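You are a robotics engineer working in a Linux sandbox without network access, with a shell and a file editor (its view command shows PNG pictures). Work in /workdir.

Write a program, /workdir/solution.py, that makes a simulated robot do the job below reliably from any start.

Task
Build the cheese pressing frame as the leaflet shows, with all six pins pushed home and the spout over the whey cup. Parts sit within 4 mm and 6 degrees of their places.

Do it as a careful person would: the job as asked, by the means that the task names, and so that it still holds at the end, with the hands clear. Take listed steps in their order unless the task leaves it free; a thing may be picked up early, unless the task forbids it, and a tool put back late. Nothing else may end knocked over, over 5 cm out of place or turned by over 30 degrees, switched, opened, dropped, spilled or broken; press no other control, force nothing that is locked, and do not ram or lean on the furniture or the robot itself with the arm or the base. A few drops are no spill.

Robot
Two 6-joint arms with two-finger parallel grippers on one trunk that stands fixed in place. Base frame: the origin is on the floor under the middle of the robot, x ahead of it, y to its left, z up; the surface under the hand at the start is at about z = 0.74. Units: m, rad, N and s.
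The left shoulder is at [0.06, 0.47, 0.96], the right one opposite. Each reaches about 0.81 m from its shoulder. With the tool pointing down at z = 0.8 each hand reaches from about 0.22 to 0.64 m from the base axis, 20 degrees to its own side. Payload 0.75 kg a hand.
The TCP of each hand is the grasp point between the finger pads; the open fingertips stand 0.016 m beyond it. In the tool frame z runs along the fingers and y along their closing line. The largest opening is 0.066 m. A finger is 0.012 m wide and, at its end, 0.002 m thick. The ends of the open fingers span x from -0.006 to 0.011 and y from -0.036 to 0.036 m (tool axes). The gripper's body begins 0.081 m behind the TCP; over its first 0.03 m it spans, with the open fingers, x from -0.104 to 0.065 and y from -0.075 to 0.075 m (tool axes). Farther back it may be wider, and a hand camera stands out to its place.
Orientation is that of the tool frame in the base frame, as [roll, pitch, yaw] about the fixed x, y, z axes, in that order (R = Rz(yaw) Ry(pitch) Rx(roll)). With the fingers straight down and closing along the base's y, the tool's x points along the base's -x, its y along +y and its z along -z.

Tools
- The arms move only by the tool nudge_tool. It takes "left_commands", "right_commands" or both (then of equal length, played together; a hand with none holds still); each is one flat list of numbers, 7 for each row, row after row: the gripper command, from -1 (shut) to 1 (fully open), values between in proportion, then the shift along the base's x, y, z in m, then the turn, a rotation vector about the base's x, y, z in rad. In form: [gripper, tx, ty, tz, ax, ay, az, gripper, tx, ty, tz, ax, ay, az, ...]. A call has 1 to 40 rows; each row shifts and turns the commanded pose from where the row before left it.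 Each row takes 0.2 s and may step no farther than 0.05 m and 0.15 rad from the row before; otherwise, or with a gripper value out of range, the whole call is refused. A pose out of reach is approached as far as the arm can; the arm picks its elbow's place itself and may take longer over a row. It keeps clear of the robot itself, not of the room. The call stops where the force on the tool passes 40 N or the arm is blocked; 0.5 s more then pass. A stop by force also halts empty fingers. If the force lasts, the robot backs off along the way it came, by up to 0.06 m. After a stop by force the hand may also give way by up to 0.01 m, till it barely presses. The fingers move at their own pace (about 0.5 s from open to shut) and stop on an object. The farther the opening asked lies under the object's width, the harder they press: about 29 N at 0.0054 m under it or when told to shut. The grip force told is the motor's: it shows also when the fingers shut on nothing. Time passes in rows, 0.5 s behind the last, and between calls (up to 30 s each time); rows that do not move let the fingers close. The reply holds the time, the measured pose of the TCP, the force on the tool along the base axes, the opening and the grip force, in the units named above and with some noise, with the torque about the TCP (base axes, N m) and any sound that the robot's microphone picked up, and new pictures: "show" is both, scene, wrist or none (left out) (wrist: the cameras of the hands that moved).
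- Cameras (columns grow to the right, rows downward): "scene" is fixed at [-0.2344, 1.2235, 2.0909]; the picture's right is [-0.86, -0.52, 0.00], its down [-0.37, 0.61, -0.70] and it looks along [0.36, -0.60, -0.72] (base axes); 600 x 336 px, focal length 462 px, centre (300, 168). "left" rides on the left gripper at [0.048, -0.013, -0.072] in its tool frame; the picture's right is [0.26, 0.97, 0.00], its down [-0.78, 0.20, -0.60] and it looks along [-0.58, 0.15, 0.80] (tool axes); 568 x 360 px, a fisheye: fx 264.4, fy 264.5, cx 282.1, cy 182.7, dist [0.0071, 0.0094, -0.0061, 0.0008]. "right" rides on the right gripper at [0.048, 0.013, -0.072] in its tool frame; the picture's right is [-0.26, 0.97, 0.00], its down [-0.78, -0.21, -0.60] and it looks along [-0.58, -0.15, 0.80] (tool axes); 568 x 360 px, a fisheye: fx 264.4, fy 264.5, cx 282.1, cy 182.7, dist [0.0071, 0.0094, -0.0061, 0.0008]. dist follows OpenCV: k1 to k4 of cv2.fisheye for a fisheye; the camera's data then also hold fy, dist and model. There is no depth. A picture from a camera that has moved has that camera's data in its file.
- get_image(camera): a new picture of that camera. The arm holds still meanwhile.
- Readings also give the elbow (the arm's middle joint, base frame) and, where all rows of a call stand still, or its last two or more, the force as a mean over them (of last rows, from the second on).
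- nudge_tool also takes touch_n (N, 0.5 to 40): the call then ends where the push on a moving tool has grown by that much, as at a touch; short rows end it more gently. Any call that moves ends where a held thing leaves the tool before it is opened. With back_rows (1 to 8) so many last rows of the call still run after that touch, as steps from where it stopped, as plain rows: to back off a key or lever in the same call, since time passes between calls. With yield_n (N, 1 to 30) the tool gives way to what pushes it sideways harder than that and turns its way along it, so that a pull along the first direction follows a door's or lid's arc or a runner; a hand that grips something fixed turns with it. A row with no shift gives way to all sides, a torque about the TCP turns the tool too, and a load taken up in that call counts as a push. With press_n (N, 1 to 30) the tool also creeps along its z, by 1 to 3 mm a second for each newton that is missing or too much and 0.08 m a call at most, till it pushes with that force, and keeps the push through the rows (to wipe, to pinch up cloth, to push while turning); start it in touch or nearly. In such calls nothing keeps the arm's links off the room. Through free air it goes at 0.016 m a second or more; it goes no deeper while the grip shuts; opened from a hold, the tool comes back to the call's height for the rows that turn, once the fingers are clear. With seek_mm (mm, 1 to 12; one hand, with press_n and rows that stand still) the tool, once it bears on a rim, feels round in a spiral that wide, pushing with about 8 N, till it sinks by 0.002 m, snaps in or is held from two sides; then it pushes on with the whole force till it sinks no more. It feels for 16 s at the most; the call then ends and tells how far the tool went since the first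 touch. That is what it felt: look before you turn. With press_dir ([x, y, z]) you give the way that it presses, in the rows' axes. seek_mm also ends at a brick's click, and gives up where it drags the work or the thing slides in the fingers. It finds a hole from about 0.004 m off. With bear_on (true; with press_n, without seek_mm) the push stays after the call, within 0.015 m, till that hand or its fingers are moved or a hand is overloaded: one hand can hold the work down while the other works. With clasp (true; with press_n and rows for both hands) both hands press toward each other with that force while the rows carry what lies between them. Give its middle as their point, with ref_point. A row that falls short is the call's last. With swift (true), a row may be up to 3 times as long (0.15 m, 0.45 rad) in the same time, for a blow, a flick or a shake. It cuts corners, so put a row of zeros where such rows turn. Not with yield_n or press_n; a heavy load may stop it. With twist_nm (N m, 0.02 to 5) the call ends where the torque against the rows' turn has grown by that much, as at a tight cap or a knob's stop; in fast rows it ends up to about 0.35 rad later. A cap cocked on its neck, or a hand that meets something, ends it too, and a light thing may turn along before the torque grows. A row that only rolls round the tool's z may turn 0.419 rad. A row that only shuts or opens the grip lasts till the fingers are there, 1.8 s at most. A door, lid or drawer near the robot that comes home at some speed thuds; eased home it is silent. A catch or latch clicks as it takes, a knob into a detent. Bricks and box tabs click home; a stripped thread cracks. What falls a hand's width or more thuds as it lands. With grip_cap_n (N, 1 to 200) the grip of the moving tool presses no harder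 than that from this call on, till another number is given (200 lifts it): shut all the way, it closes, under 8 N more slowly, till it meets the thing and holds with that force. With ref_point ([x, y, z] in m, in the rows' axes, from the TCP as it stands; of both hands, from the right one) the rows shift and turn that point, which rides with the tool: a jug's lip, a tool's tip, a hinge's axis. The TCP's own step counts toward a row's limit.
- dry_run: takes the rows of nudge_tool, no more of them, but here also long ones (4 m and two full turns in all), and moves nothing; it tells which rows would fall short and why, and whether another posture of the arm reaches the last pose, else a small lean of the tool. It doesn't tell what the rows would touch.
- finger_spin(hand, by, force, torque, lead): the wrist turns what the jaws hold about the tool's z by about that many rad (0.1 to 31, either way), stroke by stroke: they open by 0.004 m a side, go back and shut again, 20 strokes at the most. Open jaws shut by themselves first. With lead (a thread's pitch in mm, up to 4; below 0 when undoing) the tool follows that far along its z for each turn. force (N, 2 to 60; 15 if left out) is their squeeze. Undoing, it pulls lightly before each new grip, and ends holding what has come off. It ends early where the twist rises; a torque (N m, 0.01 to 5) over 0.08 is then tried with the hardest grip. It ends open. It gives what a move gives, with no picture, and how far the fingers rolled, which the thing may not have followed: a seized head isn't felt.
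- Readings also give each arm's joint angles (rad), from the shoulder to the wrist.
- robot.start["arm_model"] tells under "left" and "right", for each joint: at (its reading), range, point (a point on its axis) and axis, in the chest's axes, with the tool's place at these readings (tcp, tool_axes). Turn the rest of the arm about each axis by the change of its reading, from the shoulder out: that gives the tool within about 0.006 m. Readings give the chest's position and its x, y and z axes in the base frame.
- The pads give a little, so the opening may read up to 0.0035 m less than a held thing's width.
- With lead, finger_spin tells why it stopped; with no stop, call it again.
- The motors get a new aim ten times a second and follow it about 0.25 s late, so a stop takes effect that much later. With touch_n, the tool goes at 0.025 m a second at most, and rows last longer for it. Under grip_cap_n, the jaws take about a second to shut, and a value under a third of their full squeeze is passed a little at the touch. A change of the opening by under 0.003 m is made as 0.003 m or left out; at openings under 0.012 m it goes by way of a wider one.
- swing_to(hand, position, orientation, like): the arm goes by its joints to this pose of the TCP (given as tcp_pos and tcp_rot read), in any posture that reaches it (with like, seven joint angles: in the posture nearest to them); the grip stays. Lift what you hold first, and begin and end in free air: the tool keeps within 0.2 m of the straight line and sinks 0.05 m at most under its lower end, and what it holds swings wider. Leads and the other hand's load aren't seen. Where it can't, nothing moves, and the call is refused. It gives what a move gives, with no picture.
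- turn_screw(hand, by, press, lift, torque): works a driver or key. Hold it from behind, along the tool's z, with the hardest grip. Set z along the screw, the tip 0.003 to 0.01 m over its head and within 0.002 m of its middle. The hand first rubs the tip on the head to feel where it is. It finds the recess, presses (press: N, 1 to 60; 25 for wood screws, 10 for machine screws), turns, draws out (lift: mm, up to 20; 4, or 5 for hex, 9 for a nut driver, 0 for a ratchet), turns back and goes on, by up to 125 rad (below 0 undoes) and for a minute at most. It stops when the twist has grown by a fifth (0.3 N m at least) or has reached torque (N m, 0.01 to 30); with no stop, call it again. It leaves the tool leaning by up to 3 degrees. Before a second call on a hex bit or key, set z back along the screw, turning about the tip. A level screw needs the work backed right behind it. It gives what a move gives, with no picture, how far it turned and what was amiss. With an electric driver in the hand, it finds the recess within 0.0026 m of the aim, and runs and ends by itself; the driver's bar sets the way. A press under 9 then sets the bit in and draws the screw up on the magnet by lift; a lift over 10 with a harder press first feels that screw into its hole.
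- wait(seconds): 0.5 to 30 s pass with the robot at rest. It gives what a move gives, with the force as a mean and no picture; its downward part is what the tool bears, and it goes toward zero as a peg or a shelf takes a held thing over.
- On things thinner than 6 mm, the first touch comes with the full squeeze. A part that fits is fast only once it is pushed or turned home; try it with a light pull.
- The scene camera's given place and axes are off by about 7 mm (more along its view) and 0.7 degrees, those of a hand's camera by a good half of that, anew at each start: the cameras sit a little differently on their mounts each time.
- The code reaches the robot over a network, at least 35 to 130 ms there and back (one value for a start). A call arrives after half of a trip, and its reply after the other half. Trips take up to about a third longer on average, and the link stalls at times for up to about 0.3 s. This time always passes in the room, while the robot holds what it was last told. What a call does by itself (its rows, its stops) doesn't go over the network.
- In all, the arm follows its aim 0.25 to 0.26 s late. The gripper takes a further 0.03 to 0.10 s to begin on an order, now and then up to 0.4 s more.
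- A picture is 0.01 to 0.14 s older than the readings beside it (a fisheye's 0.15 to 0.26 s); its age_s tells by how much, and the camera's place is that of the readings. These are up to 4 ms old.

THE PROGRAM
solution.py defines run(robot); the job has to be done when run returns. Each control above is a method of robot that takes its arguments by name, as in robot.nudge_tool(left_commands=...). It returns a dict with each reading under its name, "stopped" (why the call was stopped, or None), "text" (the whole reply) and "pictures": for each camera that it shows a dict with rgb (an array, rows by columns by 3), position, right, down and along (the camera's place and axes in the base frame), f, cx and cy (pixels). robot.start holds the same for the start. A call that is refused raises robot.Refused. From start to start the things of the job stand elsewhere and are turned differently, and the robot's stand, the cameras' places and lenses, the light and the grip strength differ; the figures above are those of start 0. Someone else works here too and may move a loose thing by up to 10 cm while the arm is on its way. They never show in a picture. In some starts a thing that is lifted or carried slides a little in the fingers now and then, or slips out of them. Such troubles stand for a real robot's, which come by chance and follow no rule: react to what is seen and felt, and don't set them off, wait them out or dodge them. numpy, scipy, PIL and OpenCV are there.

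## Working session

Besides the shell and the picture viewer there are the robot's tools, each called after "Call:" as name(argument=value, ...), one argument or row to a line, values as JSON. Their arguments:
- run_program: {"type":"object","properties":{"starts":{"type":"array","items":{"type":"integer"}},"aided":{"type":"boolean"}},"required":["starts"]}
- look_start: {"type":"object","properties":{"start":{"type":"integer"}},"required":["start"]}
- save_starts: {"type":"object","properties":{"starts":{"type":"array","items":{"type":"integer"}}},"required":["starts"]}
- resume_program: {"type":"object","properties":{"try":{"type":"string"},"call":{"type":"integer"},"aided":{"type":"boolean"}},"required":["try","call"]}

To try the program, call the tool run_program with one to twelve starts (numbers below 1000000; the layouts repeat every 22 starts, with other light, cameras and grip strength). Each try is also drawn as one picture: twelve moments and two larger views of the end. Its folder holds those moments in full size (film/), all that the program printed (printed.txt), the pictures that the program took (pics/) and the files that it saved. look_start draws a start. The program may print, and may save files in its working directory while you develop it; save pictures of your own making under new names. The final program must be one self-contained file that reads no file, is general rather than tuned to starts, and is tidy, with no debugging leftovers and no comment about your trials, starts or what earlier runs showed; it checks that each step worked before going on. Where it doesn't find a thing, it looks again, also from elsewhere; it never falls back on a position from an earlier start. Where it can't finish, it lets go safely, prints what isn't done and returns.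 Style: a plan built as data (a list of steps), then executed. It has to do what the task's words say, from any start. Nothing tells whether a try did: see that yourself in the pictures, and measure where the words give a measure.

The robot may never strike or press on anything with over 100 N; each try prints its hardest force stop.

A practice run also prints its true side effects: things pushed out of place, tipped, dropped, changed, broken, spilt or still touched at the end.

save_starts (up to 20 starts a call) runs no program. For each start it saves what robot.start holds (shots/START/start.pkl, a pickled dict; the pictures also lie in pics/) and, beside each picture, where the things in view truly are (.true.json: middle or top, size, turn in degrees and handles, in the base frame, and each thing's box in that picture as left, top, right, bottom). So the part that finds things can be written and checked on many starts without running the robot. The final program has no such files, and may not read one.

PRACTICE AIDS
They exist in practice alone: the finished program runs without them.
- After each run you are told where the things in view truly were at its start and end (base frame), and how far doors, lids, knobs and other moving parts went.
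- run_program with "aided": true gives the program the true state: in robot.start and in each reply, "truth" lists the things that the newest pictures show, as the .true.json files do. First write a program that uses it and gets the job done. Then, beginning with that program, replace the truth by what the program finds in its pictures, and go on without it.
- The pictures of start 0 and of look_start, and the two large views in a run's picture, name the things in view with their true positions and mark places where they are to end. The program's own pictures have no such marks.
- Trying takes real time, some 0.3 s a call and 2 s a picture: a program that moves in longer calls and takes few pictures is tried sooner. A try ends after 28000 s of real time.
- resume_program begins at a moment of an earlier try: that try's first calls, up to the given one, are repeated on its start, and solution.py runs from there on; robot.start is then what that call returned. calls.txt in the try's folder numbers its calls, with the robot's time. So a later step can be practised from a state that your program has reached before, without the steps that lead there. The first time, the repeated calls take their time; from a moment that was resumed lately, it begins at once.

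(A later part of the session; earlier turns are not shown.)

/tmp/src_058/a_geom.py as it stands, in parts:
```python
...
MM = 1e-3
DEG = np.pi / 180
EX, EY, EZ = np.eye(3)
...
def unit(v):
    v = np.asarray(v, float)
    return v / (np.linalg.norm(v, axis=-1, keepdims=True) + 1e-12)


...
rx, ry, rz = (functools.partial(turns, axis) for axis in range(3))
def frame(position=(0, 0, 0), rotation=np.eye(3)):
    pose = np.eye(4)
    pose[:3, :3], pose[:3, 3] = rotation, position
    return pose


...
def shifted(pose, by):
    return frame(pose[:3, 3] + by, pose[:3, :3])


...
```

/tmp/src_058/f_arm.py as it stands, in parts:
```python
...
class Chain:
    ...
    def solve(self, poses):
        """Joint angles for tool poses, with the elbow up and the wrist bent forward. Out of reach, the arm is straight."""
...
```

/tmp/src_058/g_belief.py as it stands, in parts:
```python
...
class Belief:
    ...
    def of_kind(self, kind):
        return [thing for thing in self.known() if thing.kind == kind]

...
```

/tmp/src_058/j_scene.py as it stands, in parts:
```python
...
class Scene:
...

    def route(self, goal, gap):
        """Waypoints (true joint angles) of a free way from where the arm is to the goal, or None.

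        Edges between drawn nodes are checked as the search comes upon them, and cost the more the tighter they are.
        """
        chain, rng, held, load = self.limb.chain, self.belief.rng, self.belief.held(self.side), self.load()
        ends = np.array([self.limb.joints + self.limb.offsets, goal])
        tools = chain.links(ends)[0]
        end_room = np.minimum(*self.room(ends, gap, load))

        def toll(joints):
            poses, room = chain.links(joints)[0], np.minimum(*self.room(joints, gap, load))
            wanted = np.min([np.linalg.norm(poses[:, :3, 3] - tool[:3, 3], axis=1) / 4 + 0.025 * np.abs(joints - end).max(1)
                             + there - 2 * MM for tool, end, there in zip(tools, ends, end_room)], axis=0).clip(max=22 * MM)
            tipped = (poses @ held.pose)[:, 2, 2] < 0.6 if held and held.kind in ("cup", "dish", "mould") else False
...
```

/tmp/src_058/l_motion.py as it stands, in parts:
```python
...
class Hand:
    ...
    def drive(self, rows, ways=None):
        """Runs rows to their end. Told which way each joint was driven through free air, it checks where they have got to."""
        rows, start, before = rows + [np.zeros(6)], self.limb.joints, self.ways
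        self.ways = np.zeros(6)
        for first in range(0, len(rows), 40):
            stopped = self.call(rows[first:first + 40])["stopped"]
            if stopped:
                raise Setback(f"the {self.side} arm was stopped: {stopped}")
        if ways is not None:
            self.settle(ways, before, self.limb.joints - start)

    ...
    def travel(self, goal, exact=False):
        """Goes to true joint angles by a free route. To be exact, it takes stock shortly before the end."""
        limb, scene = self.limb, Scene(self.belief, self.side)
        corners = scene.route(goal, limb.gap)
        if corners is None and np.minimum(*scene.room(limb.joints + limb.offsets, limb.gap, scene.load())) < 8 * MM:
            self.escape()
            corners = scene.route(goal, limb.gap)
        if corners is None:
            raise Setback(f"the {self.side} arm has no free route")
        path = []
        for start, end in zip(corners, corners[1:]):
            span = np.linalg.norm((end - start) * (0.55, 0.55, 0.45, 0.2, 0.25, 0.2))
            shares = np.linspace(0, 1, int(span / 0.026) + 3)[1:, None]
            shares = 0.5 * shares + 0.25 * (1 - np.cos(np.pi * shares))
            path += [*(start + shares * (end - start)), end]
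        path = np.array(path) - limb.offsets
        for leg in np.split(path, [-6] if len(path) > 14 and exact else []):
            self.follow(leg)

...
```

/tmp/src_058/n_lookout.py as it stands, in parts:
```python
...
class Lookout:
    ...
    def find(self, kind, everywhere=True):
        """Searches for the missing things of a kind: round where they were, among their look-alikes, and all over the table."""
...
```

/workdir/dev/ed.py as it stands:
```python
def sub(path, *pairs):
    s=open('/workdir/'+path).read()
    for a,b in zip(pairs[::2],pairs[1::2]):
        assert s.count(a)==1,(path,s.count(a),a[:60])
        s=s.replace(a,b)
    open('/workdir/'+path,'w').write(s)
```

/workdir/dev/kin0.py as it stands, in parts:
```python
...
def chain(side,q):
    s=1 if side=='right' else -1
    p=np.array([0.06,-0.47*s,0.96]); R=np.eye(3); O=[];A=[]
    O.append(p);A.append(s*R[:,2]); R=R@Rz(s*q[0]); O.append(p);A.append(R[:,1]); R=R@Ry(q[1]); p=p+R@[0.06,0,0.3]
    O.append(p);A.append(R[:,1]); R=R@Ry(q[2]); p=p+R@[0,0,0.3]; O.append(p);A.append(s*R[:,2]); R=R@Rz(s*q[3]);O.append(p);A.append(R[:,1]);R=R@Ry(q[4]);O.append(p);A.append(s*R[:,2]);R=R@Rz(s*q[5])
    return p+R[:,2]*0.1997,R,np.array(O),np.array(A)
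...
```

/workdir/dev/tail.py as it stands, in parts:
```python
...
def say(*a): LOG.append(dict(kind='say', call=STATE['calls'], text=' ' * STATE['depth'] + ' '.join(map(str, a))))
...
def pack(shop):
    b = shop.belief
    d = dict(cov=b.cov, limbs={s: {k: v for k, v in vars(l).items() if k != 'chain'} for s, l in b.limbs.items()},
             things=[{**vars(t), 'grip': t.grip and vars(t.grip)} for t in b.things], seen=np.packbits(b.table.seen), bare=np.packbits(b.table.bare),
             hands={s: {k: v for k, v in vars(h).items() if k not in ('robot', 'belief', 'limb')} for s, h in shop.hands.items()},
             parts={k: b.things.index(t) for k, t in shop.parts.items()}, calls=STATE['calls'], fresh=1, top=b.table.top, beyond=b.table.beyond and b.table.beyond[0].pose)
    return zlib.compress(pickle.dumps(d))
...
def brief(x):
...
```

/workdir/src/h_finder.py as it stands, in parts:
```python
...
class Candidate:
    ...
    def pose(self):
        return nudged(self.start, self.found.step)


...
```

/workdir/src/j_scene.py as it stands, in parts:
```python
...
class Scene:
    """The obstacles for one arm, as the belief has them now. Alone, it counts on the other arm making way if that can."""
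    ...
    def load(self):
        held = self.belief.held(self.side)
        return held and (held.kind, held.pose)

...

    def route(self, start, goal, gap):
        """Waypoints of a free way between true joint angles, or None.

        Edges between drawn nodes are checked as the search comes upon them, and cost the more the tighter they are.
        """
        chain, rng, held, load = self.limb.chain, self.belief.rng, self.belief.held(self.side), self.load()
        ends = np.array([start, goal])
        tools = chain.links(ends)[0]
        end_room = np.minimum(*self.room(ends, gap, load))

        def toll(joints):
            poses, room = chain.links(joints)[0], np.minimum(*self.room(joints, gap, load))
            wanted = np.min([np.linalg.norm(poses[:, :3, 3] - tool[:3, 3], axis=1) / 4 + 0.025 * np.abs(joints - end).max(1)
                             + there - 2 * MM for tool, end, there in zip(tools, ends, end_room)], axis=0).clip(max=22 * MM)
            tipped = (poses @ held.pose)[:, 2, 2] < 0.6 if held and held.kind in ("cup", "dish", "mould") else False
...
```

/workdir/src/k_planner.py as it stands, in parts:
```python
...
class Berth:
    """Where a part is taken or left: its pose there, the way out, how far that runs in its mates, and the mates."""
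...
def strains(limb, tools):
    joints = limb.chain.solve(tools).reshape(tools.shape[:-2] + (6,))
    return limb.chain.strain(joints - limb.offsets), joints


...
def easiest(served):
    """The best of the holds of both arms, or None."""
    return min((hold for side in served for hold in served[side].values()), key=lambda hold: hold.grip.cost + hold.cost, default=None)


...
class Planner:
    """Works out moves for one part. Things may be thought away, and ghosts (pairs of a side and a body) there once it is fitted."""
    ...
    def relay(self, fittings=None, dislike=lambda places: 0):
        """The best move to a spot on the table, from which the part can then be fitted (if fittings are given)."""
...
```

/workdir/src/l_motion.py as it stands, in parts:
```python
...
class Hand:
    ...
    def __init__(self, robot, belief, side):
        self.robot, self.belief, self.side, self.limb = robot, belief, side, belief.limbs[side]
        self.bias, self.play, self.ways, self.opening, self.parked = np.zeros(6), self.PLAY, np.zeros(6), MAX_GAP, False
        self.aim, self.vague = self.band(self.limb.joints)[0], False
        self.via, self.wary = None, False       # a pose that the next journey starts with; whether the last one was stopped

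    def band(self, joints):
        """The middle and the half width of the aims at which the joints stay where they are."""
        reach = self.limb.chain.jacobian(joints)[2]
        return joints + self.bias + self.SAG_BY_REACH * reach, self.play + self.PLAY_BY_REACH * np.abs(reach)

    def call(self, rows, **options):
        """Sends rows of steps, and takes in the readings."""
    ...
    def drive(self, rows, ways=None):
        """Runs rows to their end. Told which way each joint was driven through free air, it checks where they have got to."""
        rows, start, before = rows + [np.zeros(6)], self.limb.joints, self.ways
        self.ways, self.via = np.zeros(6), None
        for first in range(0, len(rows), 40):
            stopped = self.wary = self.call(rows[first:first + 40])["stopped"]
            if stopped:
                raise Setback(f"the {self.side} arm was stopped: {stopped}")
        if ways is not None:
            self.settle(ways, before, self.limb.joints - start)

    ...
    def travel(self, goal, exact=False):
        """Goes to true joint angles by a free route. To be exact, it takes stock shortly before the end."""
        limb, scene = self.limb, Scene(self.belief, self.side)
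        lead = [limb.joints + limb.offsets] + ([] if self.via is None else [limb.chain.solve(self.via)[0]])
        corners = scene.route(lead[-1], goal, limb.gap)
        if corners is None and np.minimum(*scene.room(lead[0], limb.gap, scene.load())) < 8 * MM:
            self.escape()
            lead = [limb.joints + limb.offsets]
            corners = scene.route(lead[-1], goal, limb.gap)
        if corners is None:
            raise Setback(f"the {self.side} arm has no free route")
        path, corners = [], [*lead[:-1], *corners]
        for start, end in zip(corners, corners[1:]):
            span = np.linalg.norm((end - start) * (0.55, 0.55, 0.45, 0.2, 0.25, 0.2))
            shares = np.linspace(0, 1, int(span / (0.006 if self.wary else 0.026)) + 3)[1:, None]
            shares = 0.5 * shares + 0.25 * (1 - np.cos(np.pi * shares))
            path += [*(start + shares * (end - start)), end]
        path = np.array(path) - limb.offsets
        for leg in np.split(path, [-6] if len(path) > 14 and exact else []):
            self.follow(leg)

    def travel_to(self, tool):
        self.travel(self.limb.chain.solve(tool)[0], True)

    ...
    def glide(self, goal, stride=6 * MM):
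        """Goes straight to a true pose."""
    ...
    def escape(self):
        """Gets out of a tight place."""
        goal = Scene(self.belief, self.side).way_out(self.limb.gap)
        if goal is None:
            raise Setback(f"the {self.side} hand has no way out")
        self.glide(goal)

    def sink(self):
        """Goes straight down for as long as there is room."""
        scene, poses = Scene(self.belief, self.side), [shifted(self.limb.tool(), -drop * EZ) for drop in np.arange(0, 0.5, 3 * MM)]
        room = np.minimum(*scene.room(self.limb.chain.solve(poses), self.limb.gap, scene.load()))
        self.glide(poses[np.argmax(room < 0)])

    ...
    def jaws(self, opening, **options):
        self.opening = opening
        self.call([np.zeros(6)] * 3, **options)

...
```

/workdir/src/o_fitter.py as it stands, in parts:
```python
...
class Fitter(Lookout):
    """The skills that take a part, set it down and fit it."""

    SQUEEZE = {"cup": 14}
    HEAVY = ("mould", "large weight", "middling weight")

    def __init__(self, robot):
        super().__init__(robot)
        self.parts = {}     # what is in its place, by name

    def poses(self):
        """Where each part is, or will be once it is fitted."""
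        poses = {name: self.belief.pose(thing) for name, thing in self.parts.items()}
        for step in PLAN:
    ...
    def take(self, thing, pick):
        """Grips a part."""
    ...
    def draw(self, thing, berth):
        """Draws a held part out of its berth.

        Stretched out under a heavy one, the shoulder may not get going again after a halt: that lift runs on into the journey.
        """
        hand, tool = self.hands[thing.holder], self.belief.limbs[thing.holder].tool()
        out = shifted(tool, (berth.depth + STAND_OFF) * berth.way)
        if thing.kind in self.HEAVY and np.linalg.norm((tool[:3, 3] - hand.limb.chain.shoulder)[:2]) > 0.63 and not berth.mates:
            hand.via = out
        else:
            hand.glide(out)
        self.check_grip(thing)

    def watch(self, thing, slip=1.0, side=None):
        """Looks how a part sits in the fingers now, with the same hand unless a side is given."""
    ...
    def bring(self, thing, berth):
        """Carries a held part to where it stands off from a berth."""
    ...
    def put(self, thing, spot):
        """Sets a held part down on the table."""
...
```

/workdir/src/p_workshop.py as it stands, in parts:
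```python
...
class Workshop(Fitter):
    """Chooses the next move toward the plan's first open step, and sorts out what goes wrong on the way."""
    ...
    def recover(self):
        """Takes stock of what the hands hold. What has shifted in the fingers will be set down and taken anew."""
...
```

```bash
cd /workdir; cat > /tmp/e.py <<'E'
import sys; sys.path.insert(0, 'dev')
from ed import sub
sub('src/j_scene.py', '''    def route(self, start, goal, gap):
        """Waypoints of a free way between true joint angles, or None.
''', '''    def route(self, goal, gap):
        """Waypoints (true joint angles) of a free way from where the arm is to the goal, or None.
''', "ends = np.array([start, goal])", "ends = np.array([self.limb.joints + self.limb.offsets, goal])")
sub('src/l_motion.py',
'''        self.via, self.wary = None, False       # a pose that the next journey starts with; whether the last one was stopped
''', '''        self.wary = False       # after a stop, the next journey is a slow one
''', "self.ways, self.via = np.zeros(6), None", "self.ways = np.zeros(6)",
'''        lead = [limb.joints + limb.offsets] + ([] if self.via is None else [limb.chain.solve(self.via)[0]])
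        corners = scene.route(lead[-1], goal, limb.gap)
        if corners is None and np.minimum(*scene.room(lead[0], limb.gap, scene.load())) < 8 * MM:
            self.escape()
            lead = [limb.joints + limb.offsets]
            corners = scene.route(lead[-1], goal, limb.gap)
''', '''        corners = scene.route(goal, limb.gap)
        if corners is None and np.minimum(*scene.room(limb.joints + limb.offsets, limb.gap, scene.load())) < 8 * MM:
            self.escape()
            corners = scene.route(goal, limb.gap)
''', "path, corners = [], [*lead[:-1], *corners]", "path = []", "(0.006 if self.wary else 0.026)", "(0.004 if self.wary else 0.026)",
'''    def sink(self):''', '''    def pull_in(self):
        """Slides a held part over the table toward the shoulder, as far as there is room."""
        limb, scene, tool = self.limb, Scene(self.belief, self.side), self.limb.tool()
        inward = unit((limb.chain.shoulder - tool[:3, 3]) * (1, 1, 0))
        shifts = (rz(np.array([0, 20, -20, 40, -40]) * DEG) @ inward)[:, None] * np.arange(8, 90, 8)[:, None] * MM
        strain, joints = strains(limb, np.array([[shifted(tool, shift) for shift in lane] for lane in shifts]))
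        room = scene.room(joints.reshape(-1, 6), limb.gap, scene.load())[1].reshape(strain.shape)
        gain = np.logical_and.accumulate(np.isfinite(strain) & (joints[..., 4] > 0.22) & (room > 3 * MM), 1) * (shifts @ inward)
        if gain.max() > 0:
            self.glide(shifted(tool, shifts.reshape(-1, 3)[gain.argmax()]), 2 * MM)

    def sink(self):''')
sub('src/o_fitter.py', '''    HEAVY = ("mould", "large weight", "middling weight")
''', '''    HEAVY = ("large weight", "middling weight")
''', '''        """Draws a held part out of its berth.

        Stretched out under a heavy one, the shoulder may not get going again after a halt: that lift runs on into the journey.
        """
        hand, tool = self.hands[thing.holder], self.belief.limbs[thing.holder].tool()
        out = shifted(tool, (berth.depth + STAND_OFF) * berth.way)
        if thing.kind in self.HEAVY and np.linalg.norm((tool[:3, 3] - hand.limb.chain.shoulder)[:2]) > 0.63 and not berth.mates:
            hand.via = out
        else:
            hand.glide(out)
''', '''        """Draws a held part out of its berth. An arm that is stretched out may not lift a heavy one, so that is pulled nearer first."""
        hand = self.hands[thing.holder]
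        if thing.kind in self.HEAVY and not berth.mates and np.linalg.norm((berth.pose[:3, 3] - hand.limb.chain.shoulder)[:2]) > 0.65:
            hand.pull_in()
        hand.glide(shifted(hand.limb.tool(), (berth.depth + STAND_OFF) * berth.way))
''')
E
python /tmp/e.py; cat > dev/x61.py <<'E'
def work(self):
    b = self.belief; w = b.of_kind('large weight')[0]; hand = self.hands['right']
    move = Planner(b, w).relay(None, lambda p: 10 * np.abs(np.linalg.norm(p[:, :2] - [0.06, -0.47], axis=1) - 0.45)); say(brief(move))
    self.take(w, move.pick); self.draw(w, Berth(w.pose)); self.watch(w); low = hand.limb.tool(); print(low[:3, 3] * 1e3, hand.limb.joints * 100)
    def attempt(tag, f):
        try: f(); print(tag, 'ok', hand.limb.joints[[1, 2, 4]] * 100)
        except Setback as e: print(tag, str(e)[:50], hand.limb.joints[[1, 2, 4]] * 100)
    for rep in range(3):
        hand.jaws(0.0); hand.jaws(0.0)
        attempt('peg', lambda: self.bring(w, Berth(frame([0.48, 0.05, 1.0]))))
        if hand.wary: attempt('peg2', lambda: self.bring(w, Berth(frame([0.48, 0.05, 1.0]))))
        for dz in (-20, 12, -12, 40):
            hand.jaws(0.0); attempt(f' {dz}', lambda: hand.glide(shifted(hand.limb.tool(), dz * MM * EZ)))
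        attempt('low', lambda: hand.travel_to(shifted(low, -0.01 * EZ))); attempt('up', lambda: hand.glide(low))
    self.put(w, move.spot)
    CK[STATE['calls']] = pack(self); print('weight put at', STATE['calls'])
    p = b.of_kind('peg')[0]; pick = easiest(Planner(b, p).picks); self.take(p, pick); self.draw(p, Berth(p.pose)); hand = self.hands[pick.side]
    hand.glide(shifted(hand.limb.tool(), 0.015 * EZ)); hand.call([np.zeros(6)]); hand.opening = 0.03
    hand.call([np.array([0.0, 0.0, 0.01, 0, 0, 0]), np.array([-0.01, 0.01, 0.01, 0, 0, 0])] + [np.zeros(6)]); hand.aim = hand.band(hand.limb.joints)[0]
    self.recover(); self.find('peg'); CK[STATE['calls']] = pack(self); print('peg', STATE['calls'], p.lost, p.pose[:3, 2], p.pose[:3, 3] * 1e3)
    move = Planner(b, p).relay(); say(brief(move))
    self.take(p, move.pick); self.draw(p, Berth(p.pose)); self.watch(p); self.put(p, move.spot)
    raise Until
Workshop.work = work
E
python dev/build.py extra=dev/x61.py resume=052:52
```

```text
(no output)
```

Call:
resume_program(
  try="052_start60",
  call=52,
)

```text
start 60: the program ran to its end; ended at 349 s after 113 calls; force stops 6, the hardest at 40 N; side effects: none; picture: runs/061_start60/film.png
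truly, at the start (base frame, m): tall post middle [0.621, 0.541, 0.753], turned 80.0 degrees; short post middle [0.506, 0.423, 0.753], turned 66.0 degrees; spouted dish middle [0.575, -0.033, 0.754], turned 0.0 degrees; baby cheese mould middle [0.677, -0.286, 0.77], turned 79.0 degrees; blue follower middle [0.294, 0.149, 0.755], turned 179.0 degrees; guide bar middle [0.663, 0.286, 0.749], turned 92.0 degrees; forked plunger middle [0.29, 0.566, 0.75], turned -109.0 degrees; press lever middle [0.594, 0.202, 0.751], turned -85.0 degrees; weight peg middle [0.462, -0.214, 0.78], turned -88.0 degrees; knobbed pin middle [0.294, 0.232, 0.748], turned 21.0 degrees; knobbed pin middle [0.313, 0.301, 0.748], turned -120.0 degrees; knobbed pin middle [0.464, -0.032, 0.748], turned -157.0 degrees; knobbed pin middle [0.339, -0.285, 0.748], turned 124.0 degrees; knobbed pin middle [0.473, -0.276, 0.748], turned 71.0 degrees; knobbed pin middle [0.606, -0.212, 0.748], turned -75.0 degrees; large iron weight middle [0.683, -0.104, 0.748], turned 3.0 degrees
truly, at the end (base frame, m): tall post middle [0.621, 0.541, 0.753], turned 80.0 degrees; short post middle [0.506, 0.423, 0.753], turned 66.0 degrees; spouted dish middle [0.565, -0.023, 0.755], turned 0.0 degrees; baby cheese mould middle [0.677, -0.286, 0.77], turned 79.0 degrees; blue follower middle [0.294, 0.149, 0.755], turned 179.0 degrees; guide bar middle [0.663, 0.286, 0.749], turned 92.0 degrees; forked plunger middle [0.29, 0.566, 0.75], turned -109.0 degrees; press lever middle [0.594, 0.202, 0.751], turned -85.0 degrees; weight peg middle [0.576, -0.322, 0.78], turned -6.0 degrees; knobbed pin middle [0.294, 0.232, 0.748], turned 21.0 degrees; knobbed pin middle [0.313, 0.301, 0.748], turned -120.0 degrees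; knobbed pin middle [0.464, -0.032, 0.748], turned -157.0 degrees; knobbed pin middle [0.339, -0.285, 0.748], turned 124.0 degrees; knobbed pin middle [0.473, -0.276, 0.748], turned 71.0 degrees; knobbed pin middle [0.606, -0.212, 0.748], turned -75.0 degrees; large iron weight middle [0.488, -0.346, 0.748], turned -78.0 degrees
[ 673.9 -107.   775.8] [ 53.3 115.   77.6   0.9  48.1  -4. ]
peg the right arm was stopped: stopped in row 5 (right [114.5  78.4  53.6]
peg2 the right arm was stopped: stopped in row 18 (righ [113.8  76.1  60. ]
 -20 the right arm was held up [116.5  73.1  56.9]
 12 the right arm was held up [116.   72.6  59. ]
 -12 the right arm was held up [116.8  71.3  58.6]
 40 the right arm was stopped: stopped in row 7 (right [116.7  71.8  62.3]
low ok [116.9  77.   46.4]
up ok [115.5  76.6  48.9]
peg the right arm was stopped: stopped in row 5 (right [114.7  76.8  56.9]
peg2 ok [65.8 80.8 94.4]
 -20 ok [63.7 90.6 85.5]
 12 ok [65.  84.7 90.2]
 -12 ok [64.8 88.7 86.7]
 40 ok [ 68.3  68.7 103.2]
low ok [118.   75.2  47.5]
up the right arm was held up [117.6  75.6  49.2]
peg the right arm was stopped: stopped in row 5 (right [117.5  74.5  56.7]
peg2 the right arm was stopped: stopped in row 19 (righ [116.8  73.3  62.8]
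 -20 the right arm was held up [119.1  68.9  60.4]
 12 the right arm was held up [118.7  70.9  60.4]
 -12 ok [119.6  70.7  58.3]
 40 ok [113.4  71.4  65.4]
low ok [116.8  76.6  46.9]
up ok [115.2  77.7  47.6]
weight put at 127
peg 145 False [-0.  0.  1.] [ 460.6 -212.1  740. ]
calls 165 pics 14 real 240 s, in calls 234 s;
```

```bash
cd /workdir; ls; wc -l src/*.py
```

```text
dev
pics
runs
shots
solution.py
src
start0
v
   130 src/a_geom.py
   160 src/b_shape.py
    40 src/c_hand.py
   236 src/d_view.py
   163 src/e_parts.py
    62 src/f_arm.py
   255 src/g_belief.py
   310 src/h_finder.py
   115 src/i_grips.py
   175 src/j_scene.py
   299 src/k_planner.py
   260 src/l_motion.py
    86 src/m_plan.py
   146 src/n_lookout.py
   338 src/o_fitter.py
   212 src/p_workshop.py
  2987 total
```

```bash
cd /workdir; cat src/l_motion.py
```

```text
# ---------------------------------------------------------------- moving a hand

class Setback(Exception):
    """Something has not gone as planned. The belief tells where things stand, and the step is planned anew."""


class Hand:
    """Moves one arm to true poses. A joint stands still while its aim is within a band round it, which the rows make up for."""

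    STIFFNESS = np.array([50, 240, 220, 55, 40, 10])
    PLAY = np.array([2.6, 5.0, 7.8, 2.2, 3.2, 2.3]) * 1e-3
    PLAY_BY_REACH = np.array([0, 21, 3, 0, 0, 0]) * 1e-3
    SAG_BY_REACH = np.array([0, 37, 28, 46, 16, 0]) * 1e-3
    RUN_UP = np.array([5, 14, 12]) * 1e-3

    def __init__(self, robot, belief, side):
        self.robot, self.belief, self.side, self.limb = robot, belief, side, belief.limbs[side]
        self.bias, self.play, self.ways, self.opening, self.parked = np.zeros(6), self.PLAY, np.zeros(6), MAX_GAP, False
        self.aim, self.vague = self.band(self.limb.joints)[0], False
        self.wary = False       # after a stop, the next journey is a slow one

    def band(self, joints):
        """The middle and the half width of the aims at which the joints stay where they are."""
        reach = self.limb.chain.jacobian(joints)[2]
        return joints + self.bias + self.SAG_BY_REACH * reach, self.play + self.PLAY_BY_REACH * np.abs(reach)

    def call(self, rows, **options):
        """Sends rows of steps, and takes in the readings."""
        order = 2 * self.opening / MAX_GAP - 1
        commands = [float(value) for row in rows for value in (order, *row)]
        reply = self.robot.nudge_tool(**{self.side + "_commands": commands}, **options)
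        self.belief.read(reply)
        self.parked = False
        if reply["stopped"]:
            self.aim, self.bias = self.limb.joints.copy(), np.zeros(6)
        return reply

    def drive(self, rows, ways=None):
        """Runs rows to their end. Told which way each joint was driven through free air, it checks where they have got to."""
        rows, start, before = rows + [np.zeros(6)], self.limb.joints, self.ways
        self.ways = np.zeros(6)
        for first in range(0, len(rows), 40):
            stopped = self.wary = self.call(rows[first:first + 40])["stopped"]
            if stopped:
                raise Setback(f"the {self.side} arm was stopped: {stopped}")
        if ways is not None:
            self.settle(ways, before, self.limb.joints - start)

    def settle(self, ways, before, change):
        """Finds the bands anew. What stays the same from place to place is an error of the aim itself."""
        middle, play = self.band(self.limb.joints)
        slack, far, self.vague = self.aim - middle, min(np.abs(change).max() / 0.6 + self.vague, 1), False
        error = slack - np.where(ways == 0, np.clip(slack, -play, play), ways * play)
        if np.linalg.norm(self.limb.chain.jacobian(self.limb.joints)[:3] @ error) > (9 + 30 * far) * MM:
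            self.relax()
            self.aim = self.band(self.limb.joints)[0]
            raise Setback(f"the {self.side} arm was held up")
        self.ways = np.where(ways * change > 1e-3, ways, 0)
        widening = 0.06 * (self.ways * before < 0) * (far < 0.17) * np.clip(error * ways, -self.PLAY, self.PLAY)
        bias = self.bias + error - widening * ways
        self.bias, self.play = np.clip(bias * (1 - 0.45 * far), -0.035, 0.035), self.play + widening
        self.aim = self.aim + self.bias - bias

    def rows_to(self, aim):
        step = step_to(self.limb.chain.pose(self.aim), self.limb.chain.pose(aim))
        count = int(max(np.linalg.norm(step[:3]) / 0.048, np.linalg.norm(step[3:]) / 0.145)) + 1
        self.aim = aim
        return [step / count] * count

    def follow(self, path):
        """Runs through rows of joint readings."""
        at, rows, ways = self.limb.joints, [], np.zeros(6)
        for joints in path:
            change = np.where(np.abs(joints - at) > 0.4e-3, joints - at, 0)
            at, ways = at + change, np.where(change == 0, ways, np.sign(change))
            middle, play = self.band(at)
            rows += self.rows_to(middle + ways * play)
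        self.drive(rows, ways)

    def relax(self):
        """Stops pushing."""
        self.drive(self.rows_to(self.band(self.limb.joints)[0]))

    def travel(self, goal, exact=False):
        """Goes to true joint angles by a free route. To be exact, it takes stock shortly before the end."""
        limb, scene = self.limb, Scene(self.belief, self.side)
        corners = scene.route(goal, limb.gap)
        if corners is None and np.minimum(*scene.room(limb.joints + limb.offsets, limb.gap, scene.load())) < 8 * MM:
            self.escape()
            corners = scene.route(goal, limb.gap)
        if corners is None:
            raise Setback(f"the {self.side} arm has no free route")
        path = []
        for start, end in zip(corners, corners[1:]):
            span = np.linalg.norm((end - start) * (0.55, 0.55, 0.45, 0.2, 0.25, 0.2))
            shares = np.linspace(0, 1, int(span / (0.004 if self.wary else 0.026)) + 3)[1:, None]
            shares = 0.5 * shares + 0.25 * (1 - np.cos(np.pi * shares))
            path += [*(start + shares * (end - start)), end]
        path = np.array(path) - limb.offsets
        for leg in np.split(path, [-6] if len(path) > 14 and exact else []):
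            self.follow(leg)

    def travel_to(self, tool):
        self.travel(self.limb.chain.solve(tool)[0], True)

    def check_reach(self, joints):
        if not np.isfinite(self.limb.chain.strain(joints, 0.016)).all():
            raise Setback(f"the {self.side} arm cannot reach")

    def glide(self, goal, stride=6 * MM):
        """Goes straight to a true pose."""
        limb, start = self.limb, self.limb.tool()
        step = step_to(start, goal)
        count = int(max(np.linalg.norm(step[:3]), 0.2 * np.linalg.norm(step[3:])) / stride) + 1
        path = limb.chain.solve(np.array([nudged(start, step * share) for share in np.arange(count + 1) / count]))
        path = limb.joints + path[1:] - path[0]
        self.check_reach(path[count // 2:])
        self.follow([limb.joints + np.clip(path[0] - limb.joints, -0.5e-3, 0.5e-3), *path])

    def escape(self):
        """Gets out of a tight place."""
        goal = Scene(self.belief, self.side).way_out(self.limb.gap)
        if goal is None:
            raise Setback(f"the {self.side} hand has no way out")
        self.glide(goal)

    def pull_in(self):
        """Slides a held part over the table toward the shoulder, as far as there is room."""
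        limb, scene, tool = self.limb, Scene(self.belief, self.side), self.limb.tool()
        inward = unit((limb.chain.shoulder - tool[:3, 3]) * (1, 1, 0))
        shifts = (rz(np.array([0, 20, -20, 40, -40]) * DEG) @ inward)[:, None] * np.arange(8, 90, 8)[:, None] * MM
        strain, joints = strains(limb, np.array([[shifted(tool, shift) for shift in lane] for lane in shifts]))
        room = scene.room(joints.reshape(-1, 6), limb.gap, scene.load())[1].reshape(strain.shape)
        gain = np.logical_and.accumulate(np.isfinite(strain) & (joints[..., 4] > 0.22) & (room > 3 * MM), 1) * (shifts @ inward)
        if gain.max() > 0:
            self.glide(shifted(tool, shifts.reshape(-1, 3)[gain.argmax()]), 2 * MM)

    def sink(self):
        """Goes straight down for as long as there is room."""
        scene, poses = Scene(self.belief, self.side), [shifted(self.limb.tool(), -drop * EZ) for drop in np.arange(0, 0.5, 3 * MM)]
        room = np.minimum(*scene.room(self.limb.chain.solve(poses), self.limb.gap, scene.load()))
        self.glide(poses[np.argmax(room < 0)])

    def back_off(self, distance):
        """Draws the hand back along its fingers if it can, and else by another way."""
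        try:
            self.glide(backed(self.limb.tool(), distance))
        except Setback:
            self.escape()

    def run_up(self, goal, natural):
        """A shift much like the natural one, from which each large joint has some way to go to the goal, and one way only."""
        chain = self.limb.chain
        start, end = chain.solve(np.array([shifted(goal, natural), goal]))
        leads = np.array(list(itertools.product(*[[lead] if abs(lead) > least else [least, -least]
                                                  for lead, least in zip(start - end, self.RUN_UP)], [0], [0], [0])))
        shifts = chain.links(end + leads)[2] - chain.links(end)[2]
        return shifts[np.argmin(np.linalg.norm(shifts - natural, axis=1) - 0.9 * shifts @ unit(natural))]

    def steer(self, goal, point, way, free=True):
        """Brings a point of the hand to where it is at a goal pose, finely across the way. A plain shift does this best."""
        limb, tool = self.limb, self.limb.tool()
        tolerance = spread(np.array([0.3, 0.3, 0.9]) * MM, 2 * DEG, np.column_stack([*across(way), way]))
        scale = np.linalg.cholesky(np.linalg.inv(tolerance)).T @ leverage(tool[:3, 3], point)
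        miss, effects = scale @ step_to(tool, goal), scale @ limb.chain.jacobian(limb.joints + limb.offsets)
        middle, play = self.band(limb.joints)
        rates, slack = np.linalg.inv(limb.chain.jacobian(self.aim))[:, :3], self.aim - middle
        shift = self.miss(goal, point)
        for wide in np.array([5, 2, 0.7, 0.25]) * MM:
            shifts = np.vstack([shift, self.belief.rng.normal(shift, wide, (400, 3))])
            slacks = slack + shifts @ rates.T
            kept = np.clip(slacks, -play, play)
            doubts = 0.12 * np.abs(kept - np.clip(slack, -play, play)) * np.linalg.norm(effects, axis=0)
            best = np.argmin(((miss - (slacks - kept) @ effects.T) ** 2 + doubts ** 2).sum(1))
            shift, change = shifts[best], (slacks - kept)[best]
        self.aim = limb.chain.near(shifted(limb.chain.pose(self.aim), shift), self.aim)
        count = int(np.linalg.norm(shift) / (4.5 * MM)) + 1
        self.drive([np.append(shift / count, np.zeros(3))] * count, np.sign(change) * (np.abs(change) > 0.7e-3) if free else None)

    def miss(self, goal, point):
        """The shift that a point of the hand still has to make."""
        return point - carry(self.limb.tool() @ inverse(goal), point)

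    def close_in(self, goal, point, way, shares, tolerance):
        """Steers to a goal pose by shares of what is left, and on until it is met closely enough across the way."""
        for share in shares:
            rest = (share - 1) * self.miss(goal, point)
            self.steer(shifted(goal, rest), point + rest, way)
        for slack in (1, 1.15, 1.4, 1.8):
            miss = self.miss(goal, point)
            if np.linalg.norm(np.cross(miss, way)) < slack * tolerance and abs(miss @ way) < 2.5 * MM:
                return
            self.steer(goal, point, way)

    def push(self, goal, force):
        """Heads for a true pose in touch with something. Each joint is aimed beyond it by as much as the force will bend it."""
        limb = self.limb
        start, end, beyond = limb.chain.solve(np.array([limb.tool(), goal, shifted(goal, force * MM)]))
        self.check_reach(limb.joints + end - start)
        ways = np.clip((beyond - start) / 1e-3, -1, 1)
        here, there = (middle + ways * play for middle, play in map(self.band, (limb.joints, limb.joints + end - start)))
        taking_up = self.rows_to(np.where(ways * (here - self.aim) > 0, here, self.aim))
        lean = force @ limb.chain.jacobian(end)[:3] / self.STIFFNESS
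        self.drive(taking_up + [row / 2 for row in self.rows_to(there + lean) * 2])

    def slide(self, line, way, goal, most, level, wiggle=0.0):
        """Pushes down a line to a height, as hard as that takes, up to the most. Returns the height reached.

        The line gives the tool's pose and its leading point for a height. The arm is softer on a level line, so the stages
        are shorter there. Where it sticks on the way, the hand tries a wiggle to each side.
        """
        give = ((way @ self.limb.chain.jacobian(self.limb.joints)[:3]) ** 2 / self.STIFFNESS).sum()
        asides = [sign * wiggle * axis for axis in across(way) for sign in (1, -1)]
        height, force, easy, aside, untried = -self.miss(*line(0)) @ way, 0.4, True, np.zeros(3), 4
        for _ in range(36):
            stage = height - np.clip((height + 1 * MM) * easy, 1.5 * MM, (8 if level else 16) * MM)
            stage = goal if stage < goal + 2 * MM * easy else stage
            if stage < 0:
                force = max(force, min(most, 3 if level else 1.5))
            self.push(shifted(line(stage)[0], aside), -force * way)
            before, height = height, -self.miss(*line(0)) @ way
            stuck = height > before - 0.7 * MM
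            easy, untried = not stuck and height < stage + 2.5 * MM, untried if stuck else 4
            if stage == goal and height < goal + 2.5 * MM:
                break
            if stuck and wiggle and untried and force > 0.4 * most and height > 4.5 * MM:
                asides, aside, untried = asides[1:] + asides[:1], asides[0], untried - 1
            elif stuck and force >= most:
                break
            else:
                force = np.clip(1.6 * force + 1 if stuck else force + (height - stage) / give, 0.4, most)
        return height

    def dip(self, line, way, goal):
        """Feels its way down a line to a height, and stops at the first sign of being held up."""
        height = stage = -self.miss(*line(0)) @ way
        while height > goal and height < stage + 3.5 * MM:
            stage -= 2.5 * MM
            self.steer(*line(stage), way, False)
            height = -self.miss(*line(0)) @ way

    def seek(self, direction, force):
        """Feels round for an opening, and pushes into it."""
        reply = self.call([np.zeros(6)] * 3, press_n=force, seek_mm=4, press_dir=[float(value) for value in direction])
        if not reply["stopped"]:
            chain, (middle, play) = self.limb.chain, self.band(self.limb.joints)
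            effects = direction @ chain.jacobian(self.limb.joints)[:3]
            depth = np.abs(effects) @ play + force * effects ** 2 @ (1 / self.STIFFNESS)
            self.aim, self.vague = chain.near(shifted(chain.pose(middle), depth * direction), self.aim), True

    def jaws(self, opening, **options):
        self.opening = opening
        self.call([np.zeros(6)] * 3, **options)

    def park(self):
        if not self.parked:
            self.travel(self.limb.chain.solve(frame([0.28, -0.5 * self.limb.chain.sign, 1.02], DOWN))[0])
            self.parked = True
```

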